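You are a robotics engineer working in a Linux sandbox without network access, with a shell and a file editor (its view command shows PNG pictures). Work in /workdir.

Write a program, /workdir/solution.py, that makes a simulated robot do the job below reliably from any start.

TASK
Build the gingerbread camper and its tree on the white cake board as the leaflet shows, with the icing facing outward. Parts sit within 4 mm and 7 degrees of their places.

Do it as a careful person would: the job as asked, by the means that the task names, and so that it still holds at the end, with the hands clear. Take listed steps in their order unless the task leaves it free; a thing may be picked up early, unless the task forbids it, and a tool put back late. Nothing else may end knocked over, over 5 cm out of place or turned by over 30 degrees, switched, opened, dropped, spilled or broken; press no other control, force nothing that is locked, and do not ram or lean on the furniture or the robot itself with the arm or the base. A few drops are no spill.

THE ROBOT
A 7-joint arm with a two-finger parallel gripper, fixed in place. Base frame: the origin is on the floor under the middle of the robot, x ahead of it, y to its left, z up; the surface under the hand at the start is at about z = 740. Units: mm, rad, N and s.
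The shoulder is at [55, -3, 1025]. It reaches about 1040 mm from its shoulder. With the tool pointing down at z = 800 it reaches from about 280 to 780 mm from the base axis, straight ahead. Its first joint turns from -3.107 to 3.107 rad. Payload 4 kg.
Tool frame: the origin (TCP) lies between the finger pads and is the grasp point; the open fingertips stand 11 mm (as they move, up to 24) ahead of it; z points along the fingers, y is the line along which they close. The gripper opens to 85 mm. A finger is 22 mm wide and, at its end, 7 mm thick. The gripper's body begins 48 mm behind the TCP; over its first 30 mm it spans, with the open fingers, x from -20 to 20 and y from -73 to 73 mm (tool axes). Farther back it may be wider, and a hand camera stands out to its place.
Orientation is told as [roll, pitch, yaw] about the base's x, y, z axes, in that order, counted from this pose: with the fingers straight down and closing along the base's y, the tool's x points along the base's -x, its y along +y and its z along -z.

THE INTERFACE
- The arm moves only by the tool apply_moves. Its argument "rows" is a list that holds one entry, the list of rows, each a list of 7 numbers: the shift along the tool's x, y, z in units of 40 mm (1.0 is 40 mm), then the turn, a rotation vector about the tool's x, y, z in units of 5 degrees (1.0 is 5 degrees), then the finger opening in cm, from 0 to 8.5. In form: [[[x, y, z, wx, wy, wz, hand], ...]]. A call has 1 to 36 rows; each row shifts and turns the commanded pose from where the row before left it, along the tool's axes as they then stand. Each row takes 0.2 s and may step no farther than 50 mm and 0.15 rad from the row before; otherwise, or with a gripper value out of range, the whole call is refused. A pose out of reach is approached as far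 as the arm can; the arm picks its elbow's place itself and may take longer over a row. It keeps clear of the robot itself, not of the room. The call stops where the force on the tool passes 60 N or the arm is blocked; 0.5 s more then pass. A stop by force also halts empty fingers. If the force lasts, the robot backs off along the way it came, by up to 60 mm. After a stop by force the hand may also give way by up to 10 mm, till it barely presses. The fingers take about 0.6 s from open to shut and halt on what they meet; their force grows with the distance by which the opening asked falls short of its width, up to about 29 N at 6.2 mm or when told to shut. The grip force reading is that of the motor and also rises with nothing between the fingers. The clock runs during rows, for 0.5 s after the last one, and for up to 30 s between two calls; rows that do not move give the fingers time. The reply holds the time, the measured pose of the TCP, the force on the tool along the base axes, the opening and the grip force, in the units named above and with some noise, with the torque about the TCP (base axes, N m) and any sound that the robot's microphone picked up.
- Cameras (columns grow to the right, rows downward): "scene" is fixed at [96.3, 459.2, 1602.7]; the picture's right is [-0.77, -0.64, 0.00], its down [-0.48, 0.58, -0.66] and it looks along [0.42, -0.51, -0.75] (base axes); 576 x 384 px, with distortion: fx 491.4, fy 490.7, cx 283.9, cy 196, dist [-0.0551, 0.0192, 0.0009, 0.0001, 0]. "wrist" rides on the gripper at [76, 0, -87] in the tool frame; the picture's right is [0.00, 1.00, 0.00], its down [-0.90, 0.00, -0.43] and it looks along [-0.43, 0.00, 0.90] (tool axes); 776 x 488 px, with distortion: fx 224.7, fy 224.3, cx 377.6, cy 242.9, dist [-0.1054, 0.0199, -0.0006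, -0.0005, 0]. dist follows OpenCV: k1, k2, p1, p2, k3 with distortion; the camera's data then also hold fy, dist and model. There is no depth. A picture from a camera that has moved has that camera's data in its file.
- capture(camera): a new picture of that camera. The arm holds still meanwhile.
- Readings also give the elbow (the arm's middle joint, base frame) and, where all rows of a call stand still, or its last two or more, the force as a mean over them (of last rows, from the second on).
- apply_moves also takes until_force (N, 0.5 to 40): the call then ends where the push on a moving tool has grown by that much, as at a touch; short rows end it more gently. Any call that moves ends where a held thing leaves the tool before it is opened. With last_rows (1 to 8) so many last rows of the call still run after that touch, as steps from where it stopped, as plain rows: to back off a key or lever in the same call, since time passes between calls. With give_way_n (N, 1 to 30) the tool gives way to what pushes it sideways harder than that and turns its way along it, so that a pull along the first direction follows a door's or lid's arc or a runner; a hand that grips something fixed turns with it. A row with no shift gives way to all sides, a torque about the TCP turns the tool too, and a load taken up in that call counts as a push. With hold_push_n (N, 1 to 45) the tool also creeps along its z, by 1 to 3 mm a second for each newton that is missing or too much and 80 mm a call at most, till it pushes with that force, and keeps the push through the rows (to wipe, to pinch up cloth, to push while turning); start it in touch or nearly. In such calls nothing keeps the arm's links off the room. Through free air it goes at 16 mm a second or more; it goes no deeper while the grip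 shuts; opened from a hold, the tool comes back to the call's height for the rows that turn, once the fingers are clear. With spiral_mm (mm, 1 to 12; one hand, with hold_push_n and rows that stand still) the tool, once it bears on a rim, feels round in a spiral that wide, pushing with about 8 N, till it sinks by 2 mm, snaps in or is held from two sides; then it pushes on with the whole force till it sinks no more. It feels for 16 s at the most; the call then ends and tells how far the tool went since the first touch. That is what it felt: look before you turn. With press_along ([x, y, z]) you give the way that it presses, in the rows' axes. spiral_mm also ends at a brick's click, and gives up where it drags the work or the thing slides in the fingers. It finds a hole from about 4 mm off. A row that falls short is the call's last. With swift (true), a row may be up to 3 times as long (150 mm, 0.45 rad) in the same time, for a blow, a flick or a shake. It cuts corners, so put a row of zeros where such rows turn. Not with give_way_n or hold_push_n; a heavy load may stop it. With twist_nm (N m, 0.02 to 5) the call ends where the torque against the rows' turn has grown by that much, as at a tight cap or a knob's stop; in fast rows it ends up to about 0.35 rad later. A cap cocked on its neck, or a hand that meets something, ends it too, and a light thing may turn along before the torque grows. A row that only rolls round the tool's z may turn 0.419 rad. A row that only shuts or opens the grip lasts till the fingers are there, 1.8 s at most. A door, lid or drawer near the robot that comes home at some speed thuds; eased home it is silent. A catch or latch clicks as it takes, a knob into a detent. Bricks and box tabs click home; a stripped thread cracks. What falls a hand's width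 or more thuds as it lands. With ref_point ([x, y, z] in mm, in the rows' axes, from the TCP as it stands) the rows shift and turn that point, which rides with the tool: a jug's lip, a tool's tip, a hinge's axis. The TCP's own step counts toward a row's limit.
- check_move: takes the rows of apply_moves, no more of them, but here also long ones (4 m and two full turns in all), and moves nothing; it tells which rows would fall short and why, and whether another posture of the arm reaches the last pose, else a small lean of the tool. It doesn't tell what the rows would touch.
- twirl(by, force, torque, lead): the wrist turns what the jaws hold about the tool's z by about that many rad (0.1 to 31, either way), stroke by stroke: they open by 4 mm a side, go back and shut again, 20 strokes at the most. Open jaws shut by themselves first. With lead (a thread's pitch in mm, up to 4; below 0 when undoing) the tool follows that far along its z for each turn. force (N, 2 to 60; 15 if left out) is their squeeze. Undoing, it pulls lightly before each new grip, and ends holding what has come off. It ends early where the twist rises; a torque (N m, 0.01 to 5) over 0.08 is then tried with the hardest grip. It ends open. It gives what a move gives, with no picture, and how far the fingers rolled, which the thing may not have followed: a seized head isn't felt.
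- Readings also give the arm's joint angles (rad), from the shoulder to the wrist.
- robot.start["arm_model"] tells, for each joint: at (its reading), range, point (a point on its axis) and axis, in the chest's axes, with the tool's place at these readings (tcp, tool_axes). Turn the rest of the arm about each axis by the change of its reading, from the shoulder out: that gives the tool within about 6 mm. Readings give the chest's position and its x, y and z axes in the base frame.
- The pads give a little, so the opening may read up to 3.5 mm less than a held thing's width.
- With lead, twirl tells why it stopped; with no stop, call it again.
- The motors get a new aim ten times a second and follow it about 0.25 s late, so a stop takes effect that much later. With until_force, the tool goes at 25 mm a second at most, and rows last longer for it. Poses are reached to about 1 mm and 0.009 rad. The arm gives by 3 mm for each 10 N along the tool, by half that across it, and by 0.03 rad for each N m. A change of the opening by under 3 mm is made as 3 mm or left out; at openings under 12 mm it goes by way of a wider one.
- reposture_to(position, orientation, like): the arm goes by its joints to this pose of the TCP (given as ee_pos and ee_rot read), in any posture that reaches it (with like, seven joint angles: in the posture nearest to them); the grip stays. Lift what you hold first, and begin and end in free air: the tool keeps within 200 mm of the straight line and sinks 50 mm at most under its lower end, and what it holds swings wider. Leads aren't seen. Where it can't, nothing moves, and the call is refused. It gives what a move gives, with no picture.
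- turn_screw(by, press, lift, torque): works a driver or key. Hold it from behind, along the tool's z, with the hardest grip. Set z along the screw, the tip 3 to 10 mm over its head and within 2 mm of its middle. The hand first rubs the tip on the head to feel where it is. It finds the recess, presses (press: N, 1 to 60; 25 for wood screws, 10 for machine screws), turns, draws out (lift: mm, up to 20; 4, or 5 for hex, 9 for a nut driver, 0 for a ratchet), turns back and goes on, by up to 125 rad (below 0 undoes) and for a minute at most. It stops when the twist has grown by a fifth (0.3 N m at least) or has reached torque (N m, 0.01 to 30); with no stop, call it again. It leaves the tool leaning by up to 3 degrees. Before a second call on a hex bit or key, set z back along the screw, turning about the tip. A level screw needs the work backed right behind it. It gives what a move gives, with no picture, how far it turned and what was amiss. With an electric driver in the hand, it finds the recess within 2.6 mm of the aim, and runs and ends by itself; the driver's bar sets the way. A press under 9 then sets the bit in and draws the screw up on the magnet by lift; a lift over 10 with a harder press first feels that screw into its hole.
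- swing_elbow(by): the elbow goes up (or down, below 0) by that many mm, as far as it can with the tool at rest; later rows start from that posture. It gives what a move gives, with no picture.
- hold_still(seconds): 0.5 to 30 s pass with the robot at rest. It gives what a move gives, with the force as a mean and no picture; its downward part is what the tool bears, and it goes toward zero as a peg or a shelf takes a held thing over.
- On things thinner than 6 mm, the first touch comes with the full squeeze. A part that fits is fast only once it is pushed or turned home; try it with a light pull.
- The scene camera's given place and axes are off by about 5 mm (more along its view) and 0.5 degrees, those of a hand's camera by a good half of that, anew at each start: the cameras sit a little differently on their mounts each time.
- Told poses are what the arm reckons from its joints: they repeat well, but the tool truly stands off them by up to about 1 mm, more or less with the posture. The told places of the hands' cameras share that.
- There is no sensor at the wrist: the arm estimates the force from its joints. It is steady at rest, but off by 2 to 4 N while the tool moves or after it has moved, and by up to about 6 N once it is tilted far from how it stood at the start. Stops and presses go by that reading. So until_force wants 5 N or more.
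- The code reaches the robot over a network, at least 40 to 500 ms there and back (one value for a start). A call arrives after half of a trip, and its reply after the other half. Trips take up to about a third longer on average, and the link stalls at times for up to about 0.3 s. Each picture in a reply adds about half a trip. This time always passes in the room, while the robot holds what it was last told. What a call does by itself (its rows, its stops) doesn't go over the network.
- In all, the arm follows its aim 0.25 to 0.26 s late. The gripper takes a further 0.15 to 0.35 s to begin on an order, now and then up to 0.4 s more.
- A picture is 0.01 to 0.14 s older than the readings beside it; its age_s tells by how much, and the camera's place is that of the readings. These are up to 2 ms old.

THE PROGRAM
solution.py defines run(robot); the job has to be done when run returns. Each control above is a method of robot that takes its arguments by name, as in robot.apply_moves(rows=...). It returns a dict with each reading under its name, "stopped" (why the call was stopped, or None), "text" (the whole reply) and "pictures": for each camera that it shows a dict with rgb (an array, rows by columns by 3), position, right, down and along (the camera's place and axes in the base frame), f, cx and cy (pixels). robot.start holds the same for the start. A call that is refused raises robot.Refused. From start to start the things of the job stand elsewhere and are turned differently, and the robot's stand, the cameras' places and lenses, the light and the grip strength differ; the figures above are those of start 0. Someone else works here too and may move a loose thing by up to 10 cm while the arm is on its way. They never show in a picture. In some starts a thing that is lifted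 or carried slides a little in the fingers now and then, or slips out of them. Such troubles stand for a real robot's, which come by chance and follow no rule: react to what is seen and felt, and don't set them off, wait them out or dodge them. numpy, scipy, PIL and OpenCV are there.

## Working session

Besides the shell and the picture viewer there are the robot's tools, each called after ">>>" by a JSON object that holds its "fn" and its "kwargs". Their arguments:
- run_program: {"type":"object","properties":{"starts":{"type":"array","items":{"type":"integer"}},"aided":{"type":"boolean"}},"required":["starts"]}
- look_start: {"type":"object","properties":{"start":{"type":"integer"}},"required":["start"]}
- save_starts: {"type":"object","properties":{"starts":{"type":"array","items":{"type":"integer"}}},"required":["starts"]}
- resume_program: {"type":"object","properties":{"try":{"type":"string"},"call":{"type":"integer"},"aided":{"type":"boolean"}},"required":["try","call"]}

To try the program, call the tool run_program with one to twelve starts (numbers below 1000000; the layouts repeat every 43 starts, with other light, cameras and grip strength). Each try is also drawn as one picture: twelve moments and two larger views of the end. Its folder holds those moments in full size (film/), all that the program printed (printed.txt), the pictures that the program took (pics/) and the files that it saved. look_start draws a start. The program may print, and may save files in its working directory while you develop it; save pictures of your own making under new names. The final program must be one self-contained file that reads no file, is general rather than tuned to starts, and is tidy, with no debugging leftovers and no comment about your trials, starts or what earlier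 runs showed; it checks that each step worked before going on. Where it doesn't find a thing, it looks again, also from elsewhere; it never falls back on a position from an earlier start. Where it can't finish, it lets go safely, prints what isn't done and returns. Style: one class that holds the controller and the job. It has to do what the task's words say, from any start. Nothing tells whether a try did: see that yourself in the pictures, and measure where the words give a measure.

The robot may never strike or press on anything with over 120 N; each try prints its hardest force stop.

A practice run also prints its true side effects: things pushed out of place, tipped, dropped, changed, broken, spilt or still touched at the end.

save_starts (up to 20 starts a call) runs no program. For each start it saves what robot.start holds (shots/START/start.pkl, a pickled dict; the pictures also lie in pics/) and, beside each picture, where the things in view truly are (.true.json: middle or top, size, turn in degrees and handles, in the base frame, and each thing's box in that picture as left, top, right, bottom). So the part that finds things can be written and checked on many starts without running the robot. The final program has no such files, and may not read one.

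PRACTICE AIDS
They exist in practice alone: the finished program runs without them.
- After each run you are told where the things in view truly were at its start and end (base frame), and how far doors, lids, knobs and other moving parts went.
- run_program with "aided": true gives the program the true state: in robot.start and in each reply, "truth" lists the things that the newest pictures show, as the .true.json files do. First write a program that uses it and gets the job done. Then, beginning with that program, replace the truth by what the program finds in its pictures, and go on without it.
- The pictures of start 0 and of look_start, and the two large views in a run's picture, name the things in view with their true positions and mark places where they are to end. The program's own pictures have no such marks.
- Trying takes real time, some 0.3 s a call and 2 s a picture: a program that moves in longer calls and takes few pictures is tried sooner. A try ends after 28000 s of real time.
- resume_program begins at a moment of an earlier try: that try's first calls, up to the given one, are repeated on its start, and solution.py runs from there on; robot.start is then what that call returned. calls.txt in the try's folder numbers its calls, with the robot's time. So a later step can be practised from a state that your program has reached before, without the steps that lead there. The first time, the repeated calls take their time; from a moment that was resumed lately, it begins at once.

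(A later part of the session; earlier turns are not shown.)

```bash
cd /workdir; ls; ls runs runs/005_start0 | head -80; cat runs/005_start0/printed.txt | head -200
```

```text
__pycache__
dev
pics
runs
shots
solution.py
src
start0
tmp
runs:
002_start1
003_start0
004_start0
005_start0

runs/005_start0:
calls.txt
film
film.png
pics
printed.txt
solution.py
v001.pkl
v002.pkl
v003.pkl
v004.pkl
v005.pkl
v006.pkl
v007.pkl
v008.pkl
v009.pkl
v010.pkl
v011.pkl
v012.pkl
v013.pkl
v014.pkl
v015.pkl
v016.pkl
v017.pkl
v018.pkl
v019.pkl
v020.pkl
v021.pkl
v022.pkl
v023.pkl
v024.pkl
v025.pkl
v026.pkl
v027.pkl
v028.pkl
v029.pkl
v030.pkl
v031.pkl
v032.pkl
v033.pkl
v034.pkl
v035.pkl
v036.pkl
v037.pkl
v038.pkl
v039.pkl
v040.pkl
v041.pkl
v042.pkl
v043.pkl
v044.pkl
v045.pkl
v046.pkl
v047.pkl
v048.pkl
v049.pkl
v050.pkl
v051.pkl
v052.pkl
v053.pkl
v054.pkl
v055.pkl
v056.pkl
v057.pkl
v058.pkl
v059.pkl
v060.pkl
v061.pkl
v062.pkl
v063.pkl
v064.pkl
v065.pkl
v066.pkl
v067.pkl
   search cake board: [ 489.8 -104.8  762.     0.     0.   -17.5] merit 0.84
   search large holder: [529.4 220.6 762.    0.    0.  -71.1] merit 0.61
   search small holder: [ 382.1 -401.3  762.    -0.    -0.   -93. ] merit 0.62
   search roof: [ 576.8 -328.5  740.     0.     0.   179.5] merit 0.47
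   search cake board: [ 487.1 -108.7  762.     0.     0.   -17.9] merit 0.47
calibration [-0.7   1.28 -6.66 -0.29  0.    0.05 -3.81 -2.22 -0.04] [0.2  0.21 0.1  0.05 0.04 0.04 0.04 0.03 0.04] 0.998335552596538
   search large holder: [525.1 217.6 762.    0.    0.  -71.7] merit 0.62
   search small holder: [ 372.8 -407.4  762.    -0.    -0.   -93.6] merit 0.73
   search roof: [ 569.4 -335.1  740.     0.     0.   178.9] merit 0.75
STEP first wheel 54.0
   plan first wheel: cost 17.9 heading 0 pitch 0 lean 4 goal 1 stretch -256 -342
   v10 fit small holder: [ 0.15 -0.35 -0.01] +-[0.07 0.05 0.05] share 0.72 n 611 colour 0.89 area 50702
   v10 fit first wheel: [ 0.42 -0.01] +-[0.32 0.1 ] share 0.76 n 130 colour 0.81 area 928
   closed 12.2 29.1 [-0.3, -0.7, -0.4] [-0.08 -0.23  0.34  0.07 -0.15  0.3 ]
   v11 fit first wheel: [ 1.88 -0.6  -0.84  0.08 -0.49 -0.14] +-[1.17 0.2  2.54 0.42 2.42 0.46] share 0.30 n 44 colour 0.60 area 1504
   lifted 12.2 28.9 [-1.4, -1.2, -1.1]
   v12 fit first wheel: [-0.87 -0.23  0.44  0.08 -1.54  0.02] +-[1.27 0.2  2.53 0.42 2.4  0.47] share 0.34 n 47 colour 0.55 area 1475
   v13 fit cake board: [ 0.07 -0.17  0.02] +-[0.11 0.05 0.04] share 0.99 n 445 colour 0.95 area 67350
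   v13 fit first wheel: [-1.85 -0.2   1.07  0.11 -0.98 -0.03] +-[1.69 0.21 2.61 0.43 3.75 0.47] share 0.22 n 30 colour 0.56 area 1494
   v14 fit cake board: [-0.07 -0.15  0.01] +-[0.1  0.05 0.05] share 1.00 n 401 colour 0.96 area 77584
   v14 fit first wheel: [-2.01 -0.25  0.73  0.07 -0.8  -0.07] +-[1.55 0.2  2.51 0.44 3.67 0.46] share 0.27 n 35 colour 0.56 area 1486
   seated [-0.36 -0.1  -2.32] [-0.6, 1.2, -1.8] 12.2
   v15 fit first wheel: [ 1.68  0.14 -1.64  2.14  1.19  0.54] +-[0.98 0.39 2.47 0.9  2.25 1.06] share 0.46 n 81 colour 0.61 area 883
STEP second wheel 88.5
   plan second wheel: cost 9.9 heading 0 pitch 30 lean 4 goal 0 stretch -312 -520
   v16 fit small holder: [ 0.05  0.94 -0.16] +-[0.11 0.15 0.14] share 0.75 n 250 colour 0.84 area 14992
   v16 fit second wheel: [0.12 0.53] +-[0.4  0.13] share 0.76 n 122 colour 0.74 area 890
   closed 12.8 28.9 [-0.3, 0.6, -2.4] [-0.7  -0.42 -0.47 -0.14  0.05  0.36]
   v17 fit second wheel: [ 1.18  0.03 -0.81 -0.03  0.69 -0.16] +-[0.37 0.15 1.6  0.36 2.87 0.41] share 0.45 n 70 colour 0.58 area 1498
   lifted 12.8 28.8 [-0.4, -0.2, -0.7]
   v18 fit second wheel: [-0.47 -0.12 -3.39  0.04 -0.82 -0.11] +-[0.47 0.15 1.92 0.37 3.78 0.41] share 0.42 n 69 colour 0.59 area 1459
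   lag [ 11.1  -0.2 -14.5  -0.1  -0.4   0. ] t: 112.1
ee_pos: [401.3, -138.7, 847.3]
ee_rot: [0.002, 0.516, 2.829]
wrist_force: [-0.7, -2.0, -3.5]
ft_torque: [0.39, -0.15, 0.28]
grip_width: 12.8
finger_force: 29.1
joint angles: [-1.332, 0.972, -1.497, 2.532, -1.292, -1.045, 1.433]
elbow: [130.1, -337.0, 1267.0]
out of reach, approached as far as the arm can: row 21 (row 21: joint 4 at its end (1 is at the shoulder); short by 19.0 mm and 0.0 rad)
joints allow a turn about the tool's z of: [4.538, -1.745]
chest position: [0.1, -0.1, 1024.8]
chest axes: [[1.0, 0.0, 0.0], [0.0, 1.0, 0.0], [0.0, 0.0, 1.0]]
   v19 fit cake board: [ 0.68  0.28 -0.05] +-[0.12 0.07 0.06] share 0.75 n 444 colour 0.87 area 37445
   v19 fit second wheel: [-0.95 -0.6  -1.03  0.13 -1.   -0.2 ] +-[0.52 0.2  2.33 0.46 3.41 0.43] share 0.34 n 48 colour 0.62 area 1535
   lag [ 19.2   0.2 -25.6  -0.   -0.4  -0.1] t: 116.0
ee_pos: [403.3, -139.4, 840.0]
ee_rot: [0.002, 0.516, 2.831]
wrist_force: [-1.1, -1.6, -1.9]
ft_torque: [0.47, -0.12, 0.14]
grip_width: 12.8
finger_force: 28.7
joint angles: [-1.316, 1.016, -1.489, 2.534, -1.264, -1.084, 1.422]
elbow: [139.1, -346.0, 1252.0]
out of reach, approached as far as the arm can: row 1 (row 1: joint 4 at its end (1 is at the shoulder); short by 9.0 mm and 0.0 rad)
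joints allow a turn about the tool's z of: [4.538, -1.745]
chest position: [0.1, -0.1, 1024.8]
chest axes: [[1.0, 0.0, 0.0], [0.0, 1.0, 0.0], [0.0, 0.0, 1.0]]
   v20 fit cake board: [-0.2  -0.15 -0.03] +-[0.12 0.07 0.06] share 0.75 n 445 colour 0.88 area 40011
   v20 fit second wheel: [-1.02 -0.57 -1.17  0.16 -0.5  -0.13] +-[0.5  0.2  2.07 0.45 3.81 0.43] share 0.34 n 46 colour 0.56 area 1488
   lag [ 32.6   0.6 -40.5   0.4  -1.5   0.1] t: 119.9
ee_pos: [403.9, -139.6, 833.3]
ee_rot: [-0.004, 0.508, 2.826]
wrist_force: [-0.4, -1.7, -1.4]
ft_torque: [0.49, -0.11, 0.16]
grip_width: 12.8
finger_force: 28.8
joint angles: [-1.307, 1.059, -1.492, 2.532, -1.257, -1.121, 1.428]
elbow: [144.1, -353.9, 1235.9]
out of reach, approached as far as the arm can: row 3 (row 3: joint 4 at its end (1 is at the shoulder); short by 5.0 mm and 0.017 rad)
joints allow a turn about the tool's z of: [4.538, -1.745]
chest position: [0.1, -0.1, 1024.8]
chest axes: [[1.0, 0.0, 0.0], [0.0, 1.0, 0.0], [0.0, 0.0, 1.0]]
   lag [ 36.7   1.6 -40.2   0.3  -1.9   0.1] t: 121.1
ee_pos: [404.9, -141.1, 827.0]
ee_rot: [-0.002, 0.508, 2.827]
wrist_force: [-0.4, -1.5, -1.6]
ft_torque: [0.45, -0.1, 0.17]
grip_width: 12.8
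finger_force: 28.8
joint angles: [-1.299, 1.101, -1.492, 2.534, -1.236, -1.159, 1.426]
elbow: [149.0, -362.1, 1220.9]
out of reach, approached as far as the arm can: row 3 (row 3: joint 4 at its end (1 is at the shoulder); short by 5.0 mm and 0.017 rad)
joints allow a turn about the tool's z of: [4.538, -1.745]
chest position: [0.1, -0.1, 1024.8]
chest axes: [[1.0, 0.0, 0.0], [0.0, 1.0, 0.0], [0.0, 0.0, 1.0]]
   lag [ 36.6   2.1 -35.5   0.2  -2.5   0.1] t: 122.2
ee_pos: [405.0, -140.8, 823.8]
ee_rot: [0.0, 0.501, 2.827]
wrist_force: [-0.3, -2.6, -1.9]
ft_torque: [0.58, -0.06, 0.2]
grip_width: 12.8
finger_force: 29.0
joint angles: [-1.292, 1.119, -1.494, 2.529, -1.239, -1.176, 1.435]
elbow: [153.0, -364.1, 1213.9]
out of reach, approached as far as the arm can: row 2 (row 2: joint 4 at its end (1 is at the shoulder); short by 4.0 mm and 0.0 rad)
joints allow a turn about the tool's z of: [4.538, -1.745]
chest position: [0.1, -0.1, 1024.8]
chest axes: [[1.0, 0.0, 0.0], [0.0, 1.0, 0.0], [0.0, 0.0, 1.0]]
   lag [ 24.4   1.  -23.7   0.2  -1.8   0.1] t: 123.6
ee_pos: [408.0, -141.9, 822.5]
ee_rot: [-0.005, 0.492, 2.826]
wrist_force: [-0.1, -2.9, -2.6]
ft_torque: [0.57, -0.1, 0.18]
grip_width: 12.8
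finger_force: 28.2
joint angles: [-1.293, 1.122, -1.489, 2.513, -1.248, -1.166, 1.454]
elbow: [152.0, -364.9, 1212.9]
joints allow a turn about the tool's z of: [4.712, -3.316]
chest position: [0.1, -0.1, 1024.8]
chest axes: [[1.0, 0.0, 0.0], [0.0, 1.0, 0.0], [0.0, 0.0, 1.0]]
   seated [ 8.52 -3.85 31.28] [-0.1, -2.9, -2.6] 12.8
   lag [ 24.4   1.  -23.7   0.2  -1.8   0.1] t: 125.2
ee_pos: [408.0, -141.9, 822.5]
ee_rot: [-0.005, 0.492, 2.826]
wrist_force: [-0.1, -2.9, -2.2]
mean force: [-0.06, -2.89, -2.33]
ft_torque: [0.55, -0.1, 0.16]
grip_width: 24.3
finger_force: 0.1
joint angles: [-1.293, 1.122, -1.489, 2.513, -1.248, -1.166, 1.454]
elbow: [152.0, -364.9, 1212.9]
joints allow a turn about the tool's z of: [4.712, -3.316]
chest position: [0.1, -0.1, 1024.8]
chest axes: [[1.0, 0.0, 0.0], [0.0, 1.0, 0.0], [0.0, 0.0, 1.0]]
   lag [ 25.9   1.  -23.2   0.2  -1.7   0.2] t: 127.1
ee_pos: [409.5, -142.3, 868.3]
ee_rot: [-0.005, 0.494, 2.824]
wrist_force: [-1.1, -2.1, -2.3]
ft_torque: [0.56, -0.25, 0.17]
grip_width: 24.3
finger_force: 0.0
joint angles: [-1.375, 1.002, -1.628, 2.454, -1.456, -1.105, 1.587]
elbow: [115.9, -346.9, 1257.0]
joints allow a turn about the tool's z of: [4.538, -1.396]
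chest position: [0.1, -0.1, 1024.8]
chest axes: [[1.0, 0.0, 0.0], [0.0, 1.0, 0.0], [0.0, 0.0, 1.0]]
   v21 fit second wheel: [ 1.41 -0.03 -0.81  0.92  0.02  0.34] +-[0.77 0.51 2.66 1.71 2.95 0.81] share 0.35 n 57 colour 0.47 area 635
STEP rear wall 127.1
   plan rear wall: cost 0.6 heading 180 pitch 0 lean 0 goal 0 stretch -139 -378
   lag [ -3.4   3.6 -11.4   0.9   0.5   0. ] t: 137.1
ee_pos: [615.8, 193.6, 894.4]
ee_rot: [-0.016, 0.009, -1.251]
wrist_force: [-0.3, -1.1, -1.2]
ft_torque: [0.33, -0.03, 0.12]
grip_width: 20.5
finger_force: 0.1
joint angles: [0.183, 0.822, -0.307, 1.14, 0.227, 1.229, 1.414]
elbow: [362.8, 50.1, 1312.9]
joints allow a turn about the tool's z of: [5.061, -1.92]
chest position: [0.1, -0.1, 1024.8]
chest axes: [[1.0, 0.0, 0.0], [0.0, 1.0, 0.0], [0.0, 0.0, 1.0]]
   v22 fit large holder: [0.09 0.22 0.01] +-[0.08 0.05 0.05] share 0.77 n 867 colour 0.62 area 52079
   v22 fit rear wall: [-0.35  0.1 ] +-[0.32 0.12] share 0.86 n 80 colour 0.87 area 980
   lag [-1.2  1.  -4.4  0.3  0.2  0. ] t: 139.9
ee_pos: [612.9, 194.8, 851.4]
ee_rot: [-0.005, 0.003, -1.251]
wrist_force: [0.0, 0.5, 0.0]
ft_torque: [0.18, 0.07, 0.09]
grip_width: 20.5
finger_force: 0.0
joint angles: [0.187, 0.855, -0.297, 1.223, 0.244, 1.101, 1.391]
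elbow: [372.0, 53.0, 1302.1]
joints allow a turn about the tool's z of: [5.236, -2.094]
chest position: [0.1, -0.1, 1024.8]
chest axes: [[1.0, 0.0, 0.0], [0.0, 1.0, 0.0], [0.0, 0.0, 1.0]]
   closed 0.0 23.6 [-0.7, -0.9, -0.3] [ 0.12  0.04  0.17  0.11 -0.23 -0.42]
   v23 fit rear wall: [-3.95  0.04 -0.85  0.12  2.5  -0.02] +-[0.9  0.35 2.85 0.37 0.73 0.46] share 0.41 n 23 colour 0.53 area 1323
   lifted 0.0 23.3 [0.7, -0.9, 0.0]
   v24 fit rear wall: [-1.82 -0.1  -0.42  0.16  1.69  0.05] +-[1.69 0.37 2.88 0.42 1.22 0.47] share 0.24 n 13 colour 0.53 area 1298
   v25 fit cake board: [-0.19  0.09  0.03] +-[0.1  0.07 0.05] share 0.71 n 483 colour 0.88 area 42821
   v25 fit rear wall: [ 1.63  0.09  0.41 -0.25  1.11 -0.05] +-[1.13 0.32 2.87 0.41 3.85 0.45] share 0.43 n 21 colour 0.07 area 1229
   v26 fit cake board: [-0.34  0.2  -0.01] +-[0.09 0.06 0.05] share 0.70 n 441 colour 0.88 area 49540
   v26 fit rear wall: [-0.83  0.02 -1.7  -0.23  1.34 -0.01] +-[2.49 0.36 1.63 0.36 1.15 0.46] share 0.37 n 22 colour 0.07 area 1243
   seated [-0.07  0.07 -1.67] [0.2, -1.4, -0.4] 0.0
   v27 fit rear wall: [ 1.43 -0.32  0.95 -0.93  0.6  -0.3 ] +-[2.25 1.62 1.86 0.94 1.26 1.99] share 0.19 n 22 colour 0.07 area 1149
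STEP front wall 163.8
   plan front wall: cost 0.6 heading 180 pitch 0 lean 0 goal 0 stretch -129 -260
   v28 fit large holder: [0.43 0.07 0.15] +-[0.12 0.11 0.1 ] share 0.72 n 571 colour 0.62 area 29685
   v28 fit front wall: [-0.21 -0.04] +-[0.33 0.12] share 0.82 n 77 colour 0.90 area 1145
   closed 6.7 28.9 [0.4, 0.5, -0.3] [ 0.56  0.09  0.37  0.06 -0.23 -0.22]
   v29 fit front wall: [-0.16  0.1   0.41 -0.16 -0.38 -0.05] +-[0.67 0.3  0.73 0.25 0.48 0.45] share 0.75 n 42 colour 0.76 area 2140
   lifted 6.7 28.5 [-0.4, -0.1, -1.1]
   v30 fit front wall: [ 0.21  0.16 -0.39  0.01 -0.25 -0.09] +-[0.6  0.3  0.62 0.26 0.45 0.45] share 0.83 n 46 colour 0.74 area 2112
   v31 fit cake board: [-0.05 -0.33  0.01] +-[0.11 0.05 0.04] share 0.56 n 502 colour 0.72 area 47870
   v31 fit front wall: [-0.17  0.07 -0.71  0.06 -0.51 -0.05] +-[0.58 0.29 0.57 0.23 0.35 0.44] share 0.98 n 57 colour 0.67 area 2075
   v32 fit cake board: [0.3  0.08 0.03] +-[0.1  0.04 0.03] share 0.61 n 493 colour 0.71 area 55302
   v32 fit front wall: [-0.35 -0.47 -0.48  0.05 -0.45  0.26] +-[0.59 0.3  0.58 0.27 0.37 0.45] share 0.98 n 58 colour 0.69 area 2116
   seated [-0.21  0.17 -0.47] [-1.3, -0.9, 4.3] 6.7
   v33 fit front wall: [-0.39 -0.41 -0.8  -0.24 -0.46 -0.33] +-[0.61 0.41 1.01 0.31 0.44 0.37] share 1.00 n 94 colour 0.80 area 1096
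STEP window side 201.8
   plan window side: cost 0.4 heading 180 pitch 0 lean 0 goal 0 stretch -205 -311
   v34 fit large holder: [-0.44 -0.4  -0.14] +-[0.1  0.08 0.07] share 0.88 n 413 colour 0.65 area 33279
   v34 fit window side: [0.03 0.17] +-[0.28 0.09] share 0.81 n 112 colour 0.93 area 2017
   closed 6.7 29.1 [0.5, -1.0, -1.2] [-0.06 -0.14  0.17 -0.23  0.11 -0.04]
   v35 fit window side: [ 0.23  0.05 -0.83 -0.09 -0.96  0.02] +-[1.69 0.4  1.98 0.27 1.72 0.17] share 0.72 n 65 colour 0.85 area 3580
   lifted 6.7 29.2 [-0.4, -0.5, -2.6]
   v36 fit window side: [-0.05  0.16 -3.27 -0.22  0.48 -0.06] +-[0.56 0.37 0.68 0.26 0.56 0.13] share 0.86 n 81 colour 0.85 area 3437
   v37 fit cake board: [-0.5   0.38 -0.09] +-[0.11 0.07 0.05] share 0.69 n 611 colour 0.77 area 33240
```

```bash
cd /workdir; cat src/a_models.py src/b_vision.py
```

```text
"""Builds the gingerbread camper and its tree on the cake board.

Lengths are in mm. A pose is a 4 x 4 matrix. Every thing of the kit has a shape model, which
is fitted to the edges in the wrist camera's pictures; that camera is calibrated on the board.
"""
from types import SimpleNamespace

import cv2
import numpy as np
from scipy.optimize import least_squares
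from scipy.spatial.transform import Rotation

TABLE = 740.0
BASE_HEIGHT = 22.0
UP = np.array([0.0, 0.0, 1.0])

# For each kind of surface: its colour, and how far log(R/G), log(B/G) and log(brightness) stray.
COLOURS = {
    "table": ((135, 139, 118), (0.06, 0.07, 0.30)),
    "white": ((220, 217, 200), (0.08, 0.08, 0.22)),
    "wood": ((168, 141, 95), (0.06, 0.10, 0.32)),
    "cookie": ((116, 68, 41), (0.12, 0.14, 0.40)),
    "chocolate": ((58, 45, 36), (0.12, 0.12, 0.38)),
    "slot": ((84, 79, 69), (0.09, 0.09, 0.38)),
    "red": ((165, 52, 42), (0.28, 0.16, 0.38)),
    "yellow": ((186, 150, 32), (0.10, 0.40, 0.38)),
    "green": ((54, 122, 50), (0.20, 0.20, 0.38)),
    "fir": ((54, 86, 44), (0.15, 0.15, 0.42)),
    "blue": ((112, 142, 150), (0.13, 0.11, 0.35)),
    "hand": ((34, 33, 30), (0.10, 0.10, 0.40)),
}
COLOUR_INDEX = {name: index for index, name in enumerate(COLOURS)}
PALETTE, PALETTE_SPREAD = np.array(list(COLOURS.values()), np.float32).transpose(1, 0, 2)


def pose(x=0.0, y=0.0, z=0.0, yaw=0.0, pitch=0.0, roll=0.0):
    """A pose from a place and angles in degrees: yaw, then pitch and roll about its own axes."""
    result = np.eye(4)
    result[:3, :3] = Rotation.from_euler("ZYX", [yaw, pitch, roll], degrees=True).as_matrix()
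    result[:3, 3] = x, y, z
    return result


def nudge(vector):
    """A pose from a shift and a rotation vector in degrees."""
    result = np.eye(4)
    result[:3, :3] = cv2.Rodrigues(np.radians(np.asarray(vector[3:6], float)))[0]
    result[:3, 3] = vector[:3]
    return result


def difference(first, second):
    """The nudge that leads from the first pose to the second, in the first one's axes."""
    step = np.linalg.inv(first) @ second
    return np.r_[step[:3, 3], Rotation.from_matrix(step[:3, :3]).as_rotvec(degrees=True)]


def moved(frame, points):
    return np.asarray(points, float) @ frame[:3, :3].T + frame[:3, 3]


def shifted(frame, shift):
    result = frame.copy()
    result[:3, 3] += shift
    return result


def rectangle(x, y, width, height):
    return np.array([(-1, -1), (1, -1), (1, 1), (-1, 1)]) * (width / 2, height / 2) + (x, y)


def arc(x, y, radius, first, last, count):
    angles = np.radians(np.linspace(first, last, count))
    return np.c_[x + radius * np.cos(angles), y + radius * np.sin(angles)]


def circle(radius, count=20):
    return arc(0, 0, radius, 0, 360, count + 1)[:-1]


def mirrored(right_half):
    half = np.asarray(right_half, float)
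    return np.vstack([half, half[::-1] * (-1, 1)])


def patch(outline, level, colour, layer=0.0):
    """A flat face; layer lifts it in the depth test alone, to paint it over its ground."""
    return [(np.c_[outline, np.full(len(outline), float(level))], colour, layer)]


def band(lower, upper, colour):
    return [(np.array([lower[i - 1], lower[i], upper[i], upper[i - 1]]), colour, 0.0)
            for i in range(len(lower))]


def prism(outline, low, high, colour):
    bottom, top = patch(outline, low, colour)[0][0], patch(outline, high, colour)[0][0]
    return [(top, colour, 0.0), (bottom[::-1], colour, 0.0)] + band(bottom, top, colour)


def lathe(profile, colour, x=0.0, y=0.0, count=12):
    loops = [patch(circle(radius, count) + (x, y), level, colour)[0][0] for radius, level in profile]
    return [face for pair in zip(loops, loops[1:]) for face in band(*pair, colour)]


def placed(frame, faces):
    return [(moved(frame, corners), colour, layer) for corners, colour, layer in faces]


def upright(faces):
    """Stands a flat drawing on its edge, with its upper face toward -y."""
    return placed(pose(roll=90), faces)


def make_shape(faces):
    """Prepares faces for drawing, and lays sample points along their edges."""
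    loops, normals, samples = [], [], []
    for index, (corners, _, _) in enumerate(faces):
        following = np.roll(corners, -1, axis=0)
        normal = np.cross(corners, following).sum(axis=0)
        normals.append(normal / np.linalg.norm(normal))
        loop = []
        for start, end in zip(corners, following):
            length = np.linalg.norm(end - start)
            along = (end - start) / length
            loop.extend(np.linspace(start, end, int(length // 10) + 1, endpoint=False))
            count = max(1, round(length / (2.0 if length < 12 else 3.5)))
            outward = np.cross(along, normals[-1])
            samples.extend(np.r_[start + along * length * (k + 0.5) / count, along, outward, index]
                           for k in range(count))
        loops.append(np.array(loop))
    samples = np.array(samples)
    return SimpleNamespace(
        corners=np.vstack(loops), ends=np.cumsum([0] + [len(loop) for loop in loops]),
        normals=np.array(normals), colours=np.array([COLOUR_INDEX[face[1]] for face in faces]),
        layers=np.array([face[2] for face in faces]), points=samples[:, :3],
        alongs=samples[:, 3:6], outwards=samples[:, 6:9], faces=samples[:, 9].astype(int))


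def base_faces(width, depth, colour, slots):
    faces = prism(rectangle(0, 0, width, depth), -BASE_HEIGHT, 0, colour)
    for slot in slots:
        faces += patch(rectangle(*slot), -2, "slot", 2.2)
    return faces


def pane(x, y, width, height, colour):
    return (patch(rectangle(x, y, width + 5, height + 5), 4, "white", 0.1)
            + patch(rectangle(x, y, width, height), 4, colour, 0.2))


def side_faces(panes):
    def rounded(inset):
        return np.vstack([arc(66, 16, 16 - inset, -90, 0, 4), arc(48, 48, 34 - inset, 0, 90, 7)])

    outline = mirrored([(30, -12), (30, 0), *rounded(0), (15, 82), (15, 91)])
    faces = prism(outline, -3.5, 3.5, "cookie")
    faces += patch(mirrored(rounded(3.5)), 4, "white") + patch(mirrored(rounded(6.5)), 4, "cookie", 0.05)
    return upright(faces + [face for item in panes for face in pane(*item)])


def wheel_faces():
    faces = (prism(circle(22), -5.5, -2, "chocolate") + prism(circle(22), 2, 5.5, "chocolate")
             + lathe([(21.5, -2), (21.5, 2)], "white", count=20))
    hub = patch(circle(8.3), 5.7, "white")
    return upright(faces + hub + placed(pose(roll=180), hub))


def roof_faces():
    faces = prism(rectangle(0, 0, 146, 100), 0, 7, "cookie")
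    faces += patch(rectangle(0, 0, 143, 97), 7.5, "white") + patch(rectangle(0, 0, 137, 91), 7.5, "cookie", 0.1)
    faces += prism(rectangle(0, 0, 32, 26), 7, 23, "chocolate")
    for y in (-37, 37):
        faces += patch(rectangle(0, y, 32.5, 9), 7, "slot", 0.8)
    for x, y in RINGS.values():
        faces += lathe([(14, 7), (13.5, 10.5), (10.5, 10.5), (10, 7)], "white", x, y)
    return faces


def gumdrop_faces(colour):
    return (lathe([(9, 0), (8.7, 6), (7.5, 14), (6, 18), (3, 19.5)], colour, count=16)
            + patch(circle(3, 16), 19.5, colour))


def hand_faces(opening):
    """A generous outline of the gripper, which hides part of every wrist picture."""
    inner, tip = opening / 2, fingertip(opening)
    pad = [(inner, tip + 1), (inner, tip - 40), (inner + 17, tip - 40), (inner + 9, tip + 1)]
    inner_link = [(inner + 1, tip - 38), (5, -80), (25, -80), (inner + 20, tip - 42)]
    outer_link = [(inner + 12, tip - 38), (50, -80), (78, -80), (inner + 36, tip - 42)]
    faces = placed(pose(yaw=90, roll=90), prism(np.array(pad), -12, 12, "hand")
                   + prism(np.array(inner_link), -20, 20, "hand") + prism(np.array(outer_link), -14, 14, "hand"))
    return faces + placed(pose(yaw=180), faces) + prism(rectangle(0, 0, 70, 80), -85, -66, "hand")


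def fingertip(opening):
    """How far the fingertips stand ahead of the TCP."""
    return 24.0 - 13.0 * (opening / 85.0) ** 2.5


RINGS = {"yellow": (50, 22), "green": (50, -22), "red": (-50, 0)}
BOARD_SLOTS = [(-59, 52.5, 41.4, 12), (-59, -52.5, 41.4, 12), (-37, 37, 61, 7.7), (-37, -37, 61, 7.7),
               (-99, 0, 7.7, 37), (25, 0, 7.7, 37), (93, 0, 37, 7.7)]
END_OUTLINE = mirrored([(18, -12), (18, 0), (32, 0), (32, 75)])
TREE_BOUGHS = [(34, 0), (22, 30), (27, 30), (16, 58), (20, 58)]
FORKED_OUTLINE = mirrored([(18, -12), (18, 0), *TREE_BOUGHS, (13, 72), (4, 72), (4, 36)])
POINTED_OUTLINE = mirrored([(4, 36), (4, 0), *TREE_BOUGHS, (3, 94)])
SHAPES = {name: make_shape(faces) for name, faces in {
    "board": base_faces(280, 170, "white", BOARD_SLOTS) + patch(rectangle(0, -77.9, 260, 5.8), 0.2, "red"),
    "large holder": base_faces(190, 200, "wood", []),
    "small holder": base_faces(180, 150, "wood", []),
    "wheel": wheel_faces(),
    "end wall": upright(prism(END_OUTLINE, -3.5, 3.5, "cookie") + pane(0, 51.5, 42, 23, "blue")),
    "window side": side_faces([(-34, 54, 44, 24, "blue"), (34, 54, 44, 24, "blue")]),
    "door side": side_faces([(-30, 54, 50, 23, "blue"), (34, 37, 27, 54, "red")]),
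    "roof": roof_faces(),
    "forked tree": upright(prism(FORKED_OUTLINE, -3.5, 3.5, "fir")),
    "pointed tree": upright(prism(POINTED_OUTLINE, -3.5, 3.5, "fir")),
    **{f"{colour} gumdrop": gumdrop_faces(colour) for colour in RINGS},
}.items()}


def make_view(picture, correction=np.eye(4)):
    """A picture with its camera's pose; the correction is the camera's true place on its mount."""
    told = np.eye(4)
    told[:3, :3] = Rotation.from_matrix(
        np.array([picture["right"], picture["down"], picture["along"]], float).T).as_matrix()
    told[:3, 3] = picture["position"]
    matrix = np.array([[picture["f"], 0, picture["cx"]],
                       [0, picture.get("fy", picture["f"]), picture["cy"]], [0, 0, 1.0]])
    image = cv2.GaussianBlur(np.asarray(picture["rgb"], np.float32), (0, 0), 0.7)
    return SimpleNamespace(told=told, camera=told @ correction, matrix=matrix, image=image,
                           lens=np.array(picture.get("dist", np.zeros(5)), float), hand=None, tool=None,
                           likeness=None)


def project(view, points, camera=None):
    """Pixels and depths of points."""
    camera = view.camera if camera is None else camera
    local = (points - camera[:3, 3]) @ camera[:3, :3]
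    sideways = np.linalg.norm(local[..., :2], axis=-1)
    flat = local[..., :2] / np.maximum(local[..., 2], sideways / 3.0 + 1e-6)[..., None]
    x, y = flat[..., 0], flat[..., 1]
    k1, k2, p1, p2, k3 = view.lens
    square = x * x + y * y
    gain = 1 + square * (k1 + square * (k2 + square * k3))
    bent = np.stack([x * gain + 2 * p1 * x * y + p2 * (square + 2 * x * x),
                     y * gain + 2 * p2 * x * y + p1 * (square + 2 * y * y)], axis=-1)
    return bent * np.diag(view.matrix)[:2] + view.matrix[:2, 2], local[..., 2]


def sample(image, pixels, border=0.0):
    pixels = np.asarray(pixels, np.float32)
    return cv2.remap(image, pixels[..., 0], pixels[..., 1], cv2.INTER_LINEAR,
                     borderMode=cv2.BORDER_CONSTANT, borderValue=(border,) * 4)


RAY_TABLES = {}


def pixel_rays(view):
    """The ray of every pixel in the camera's axes, scaled to a depth of one."""
    key = view.matrix.tobytes()
    if key not in RAY_TABLES:
        rows, columns = view.image.shape[:2]
        grid = np.stack(np.meshgrid(np.arange(columns), np.arange(rows)), axis=-1).astype(np.float32)
        flat = cv2.undistortPointsIter(grid.reshape(-1, 1, 2), view.matrix, view.lens, None, None,
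                                       (cv2.TERM_CRITERIA_COUNT, 20, 0))
        RAY_TABLES[key] = np.dstack([flat.reshape(rows, columns, 2), np.ones((rows, columns), np.float32)])
    return RAY_TABLES[key]


def render(view, bodies):
    """What the camera should see of (shape, pose) pairs: per pixel the body, face, colour and depth."""
    rays = pixel_rays(view)
    size = np.array(rays.shape[1::-1])
    depth = np.full(rays.shape[:2], 1e5, np.float32)
    label = np.zeros(rays.shape[:2], np.int32)
    table = [(-1, -1, COLOUR_INDEX["table"], 1.0)]
    for number, (shape, frame) in enumerate(bodies + ([view.hand] if view.hand else [])):
        corners = moved(frame, shape.corners)
        pixels, depths = project(view, corners)
        normals = shape.normals @ frame[:3, :3].T
        offsets = ((corners[shape.ends[:-1]] - view.camera[:3, 3]) * normals).sum(axis=1) + shape.layers
        for face in np.flatnonzero(offsets < 0):
            span = slice(shape.ends[face], shape.ends[face + 1])
            low = np.maximum(np.floor(pixels[span].min(axis=0)), 0).astype(int)
            high = np.minimum(np.ceil(pixels[span].max(axis=0)) + 1, size).astype(int)
            if (high <= low).any() or depths[span].max() < 5:
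                continue
            box = np.s_[low[1]:high[1], low[0]:high[0]]
            mask = np.zeros(depth[box].shape, np.uint8)
            cv2.fillPoly(mask, [np.round((pixels[span] - low) * 16).astype(np.int32)], 1, shift=4)
            slope = rays[box] @ (normals[face] @ view.camera[:3, :3]).astype(np.float32)
            here = np.clip(offsets[face] / np.minimum(slope, -1e-4), 1, depths[span].max())
            nearer = (mask > 0) & (here < depth[box])
            depth[box][nearer] = here[nearer]
            label[box][nearer] = len(table)
            table.append((number, face, shape.colours[face], 0.65 + 0.35 * normals[face, 2]))
    body, face, colour, shade = np.array(table).T
    return SimpleNamespace(label=label, depth=depth, body=body.astype(int), face=face.astype(int),
                           colour=colour.astype(int), paint=PALETTE[colour.astype(int)] * shade[:, None])


def visible_edges(view, drawn, number, shape, frame):
    """The edge samples of one drawn body that show, with the colour step to expect across them."""
    points = moved(frame, shape.points)
    pixels, depths = project(view, points)
    along = project(view, points + 0.3 * shape.alongs @ frame[:3, :3].T)[0] - pixels
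    outwards = shape.outwards @ frame[:3, :3].T
    across = np.c_[-along[:, 1], along[:, 0]] / (np.linalg.norm(along, axis=1, keepdims=True) + 1e-9)
    across *= np.sign(((project(view, points + 0.3 * outwards)[0] - pixels) * across).sum(axis=1))[:, None]
    size = np.array(drawn.label.shape[::-1])
    keep = (depths > 20) & (pixels > 6).all(axis=1) & (pixels < size - 7).all(axis=1)

    def look_up(layer, distance):
        spot = np.clip(np.round(pixels + distance * across), 0, size - 1).astype(int)
        return layer[spot[:, 1], spot[:, 0]]

    inside, outside = look_up(drawn.label, -1.5), look_up(drawn.label, 2.0)
    keep &= (drawn.body[inside] == number) & (drawn.face[inside] == shape.faces)
    keep &= (drawn.body[outside] == number) | (look_up(drawn.depth, 2.0) > depths - 3)
    for distance in (-3.0, 3.0):
        keep &= drawn.colour[look_up(drawn.label, distance)] != COLOUR_INDEX["hand"]
    sight = view.camera[:3, 3] - points
    behind_rim = (sight * outwards).sum(axis=1) > 0.7 * sight[:, 2]
    keep &= ~(behind_rim & (shape.layers[shape.faces] > 2))
    step = drawn.paint[inside] - drawn.paint[outside]
    keep &= np.linalg.norm(step, axis=1) > 25
    same_stuff = drawn.colour[inside] == drawn.colour[outside]
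    return SimpleNamespace(points=shape.points[keep], across=across[keep], step=step[keep],
                           weight=np.where(same_stuff[keep], 0.5, 1.0))


def find_edges(view, pixels, edges, reach):
    """Searches across each expected edge for its colour step: the offsets in pixels, and which showed."""
    offsets = np.arange(-reach - 1, reach + 1.01, 0.5)
    strength = np.linalg.norm(edges.step, axis=1)
    profile = sample(view.image, pixels[:, None] + offsets[None, :, None] * edges.across[:, None])
    fall = profile[:, :-2] - profile[:, 2:]
    match = (fall * (edges.step / strength[:, None])[:, None]).sum(axis=2)
    score = np.minimum(match, 0.3 * strength[:, None] + 0.1 * match) * (1 - 0.4 * (offsets[1:-1] / reach) ** 2)
    peak = (match[:, 1:-1] >= match[:, :-2]) & (match[:, 1:-1] > match[:, 2:])
    best = np.where(peak, score[:, 1:-1], -1e3).argmax(axis=1) + 1
    rows = np.arange(len(best))
    before, top, after = match[rows, best - 1], match[rows, best], match[rows, best + 1]
    found = peak[rows, best - 1] & (top > np.maximum(2.5, 0.04 * strength))
    return offsets[best + 1] + 0.25 * (before - after) / np.minimum(before - 2 * top + after, -1e-6), found


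def fit_edges(views, arrange, fitted, spread, reaches, start=None):
    """Finds the parameters for which the model's edges meet those in the pictures.

    arrange(parameters, view) gives the camera's pose and the (shape, pose) pairs; fitted tells
    which of them count. spread is how far each parameter is expected to lie from zero, and
    reaches are the search widths in pixels, one for each round.
    """
    spread = np.asarray(spread, float)
    values = np.zeros(len(spread)) if start is None else np.array(start, float)
    groups, drawn_at = [], None

    def pixels_of(parameters):
        arranged = {id(view): arrange(parameters, view) for view in views}
        return [project(view, moved(arranged[id(view)][1][number][1], edges.points), arranged[id(view)][0])[0]
                for view, number, edges in groups]

    for reach in reaches:
        if drawn_at is None or max(np.abs(a - b).max() for a, b in zip(drawn_at, pixels_of(values))) > 1.5:
            groups = []
            for view in views:
                view.camera, bodies = arrange(values, view)
                drawn = render(view, bodies)
                groups += [(view, number, visible_edges(view, drawn, number, *bodies[number])) for number in fitted]
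            groups = [group for group in groups if len(group[2].points)]
            if not groups:
                return SimpleNamespace(values=values, share=0.0, count=0, doubt=spread)
            drawn_at = pixels_of(values)
        pixels = pixels_of(values)
        offsets, found = map(np.concatenate, zip(*(
            find_edges(view, spots, edges, reach) for (view, _, edges), spots in zip(groups, pixels))))
        across = np.vstack([edges.across for _, _, edges in groups])
        weight = np.concatenate([edges.weight for _, _, edges in groups])
        pixels = np.vstack(pixels)
        slopes = np.stack([((np.vstack(pixels_of(values + 0.01 * unit)) - pixels) * across).sum(axis=1) / 0.01
                           for unit in np.eye(len(values))], axis=1)
        step, misfit = np.zeros(len(values)), offsets
        for scale in np.geomspace(reach, max(0.5, reach / 6), 8):
            trust = found * weight / (1 + (misfit / scale) ** 2) ** 2
            normal = slopes.T @ (slopes * trust[:, None]) + np.diag(1 / spread ** 2)
            step = np.linalg.solve(normal, slopes.T @ (trust * offsets) - values / spread ** 2)
            misfit = offsets - slopes @ step
        values = values + step
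    for view in views:
        view.camera = arrange(values, view)[0]
    good = found & (np.abs(misfit) < 1.2)
    return SimpleNamespace(values=values, share=float((good * weight).sum() / weight.sum()), count=int(good.sum()),
                           doubt=np.sqrt(np.diag(np.linalg.inv(normal))))


def likeness(view):
    """For each kind of surface, a map of how well the pixels' colours suit it, from 0 to 1."""
    def traits(rgb):
        logs = np.log(rgb + 4)
        return np.stack([logs[..., 0] - logs[..., 1], logs[..., 2] - logs[..., 1],
                         np.log(rgb.mean(axis=-1) + 4)], axis=-1)

    if view.likeness is None:
        seen = traits(view.image)
        view.likeness = np.array([1 / (1 + ((((seen - centre) / spread) ** 2).sum(axis=-1) / 7) ** 2)
                                  for centre, spread in zip(traits(PALETTE), PALETTE_SPREAD)])
    return view.likeness


def agreement(view, bodies, chosen):
    """How well the colours suit the chosen bodies where they should show, and over how many pixels."""
    drawn = render(view, bodies)
    rows, columns = np.nonzero(np.isin(drawn.body, chosen)[drawn.label])
    if not len(rows):
        return 0.0, 0
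    colours = drawn.colour[drawn.label[rows, columns]]
    suits = likeness(view)[colours, rows, columns]
    counts = np.bincount(colours)
    return float(np.average(suits, weights=counts[colours] ** -0.5)), len(rows)


def landmarks(eye, bodies, frame):
    """Points of an assembly and of the table round it that show from the eye, and their colours."""
    sight = frame[:3, 3] - eye
    camera = pose(*eye, np.degrees(np.arctan2(sight[1], sight[0])),
                  np.degrees(np.arctan2(np.hypot(*sight[:2]), sight[2])))
    focal = np.floor(np.linalg.norm(sight) / 100) * 40 + 20
    view = SimpleNamespace(camera=camera, matrix=np.array([[focal, 0, 90], [0, focal, 90], [0, 0, 1]]),
                           lens=np.zeros(5), image=np.zeros((181, 181)), hand=None)
    drawn = render(view, [(shape, frame @ seat) for shape, seat in bodies])
    rays = pixel_rays(view) @ camera[:3, :3].T
    covered = (drawn.label > 0).astype(np.uint8)
    rim = cv2.dilate(covered, np.ones((13, 13))) > cv2.dilate(covered, np.ones((5, 5)))
    depth = np.where(covered, drawn.depth, (TABLE - eye[2]) / np.minimum(rays[..., 2], -0.05))
    used = rim | (covered > 0)
    points, colours = (eye + rays * depth[..., None])[used], drawn.colour[drawn.label][used]
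    chosen = []
    for colour in np.unique(colours):
        group = np.flatnonzero(colours == colour)
        chosen.extend(np.random.default_rng(0).permutation(group)[:int(min(len(group) ** 0.6, 35))])
    return moved(np.linalg.inv(frame), points[chosen]), colours[chosen]


def sweep(view, bodies, level, centre, radius, cell=5.0):
    """The likeliest poses, with their scores, of an assembly that stands at this level near the centre."""
    margin, size = int(260 / cell), int(2 * radius / cell) + 1
    ticks = (np.arange(size + 2 * margin) - margin) * cell - radius
    grid = np.stack(np.meshgrid(ticks, ticks, indexing="ij"), axis=-1) + centre[:2]
    hidden = render(view, []).label > 0
    suits = [cv2.dilate(np.where(hidden, np.float32(0.3), layer), np.ones((2, 2))) for layer in likeness(view)]
    yaws = np.arange(0, 360, 6)
    scores = np.zeros((len(yaws), size, size), np.float32)
    pixels, maps = {}, {}
    for score, yaw in zip(scores, yaws):
        if yaw % 18 == 0:
            points, colours = landmarks(view.camera[:3, 3], bodies, pose(*centre[:2], level, yaw + 6))
        spots = np.clip(np.round(moved(pose(yaw=yaw), points)[:, :2] / cell).astype(int) + margin, 0, 2 * margin)
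        heights = np.round(points[:, 2] / 7.5) * 7.5
        for colour in np.unique(colours):
            group, total = colours == colour, np.zeros((size, size), np.float32)
            for (i, j), height in zip(spots[group], heights[group]):
                if height not in pixels:
                    pixels[height] = project(view, np.dstack([grid, np.full(grid.shape[:2], level + height)]))[0]
                if (height, colour) not in maps:
                    maps[height, colour] = sample(suits[colour], pixels[height], 0.3)
                total += maps[height, colour][i:i + size, j:j + size]
            score += np.log1p(8 * total / group.sum()) * group.mean()
    found = []
    for _ in range(4):
        k, i, j = np.unravel_index(scores.argmax(), scores.shape)
        found.append((scores[k, i, j], pose(*grid[i + margin, j + margin], level, yaws[k])))
        scores[np.arange(k - 5, k + 6) % len(yaws), max(i - 10, 0):i + 11, max(j - 10, 0):j + 11] = 0
    return found
```

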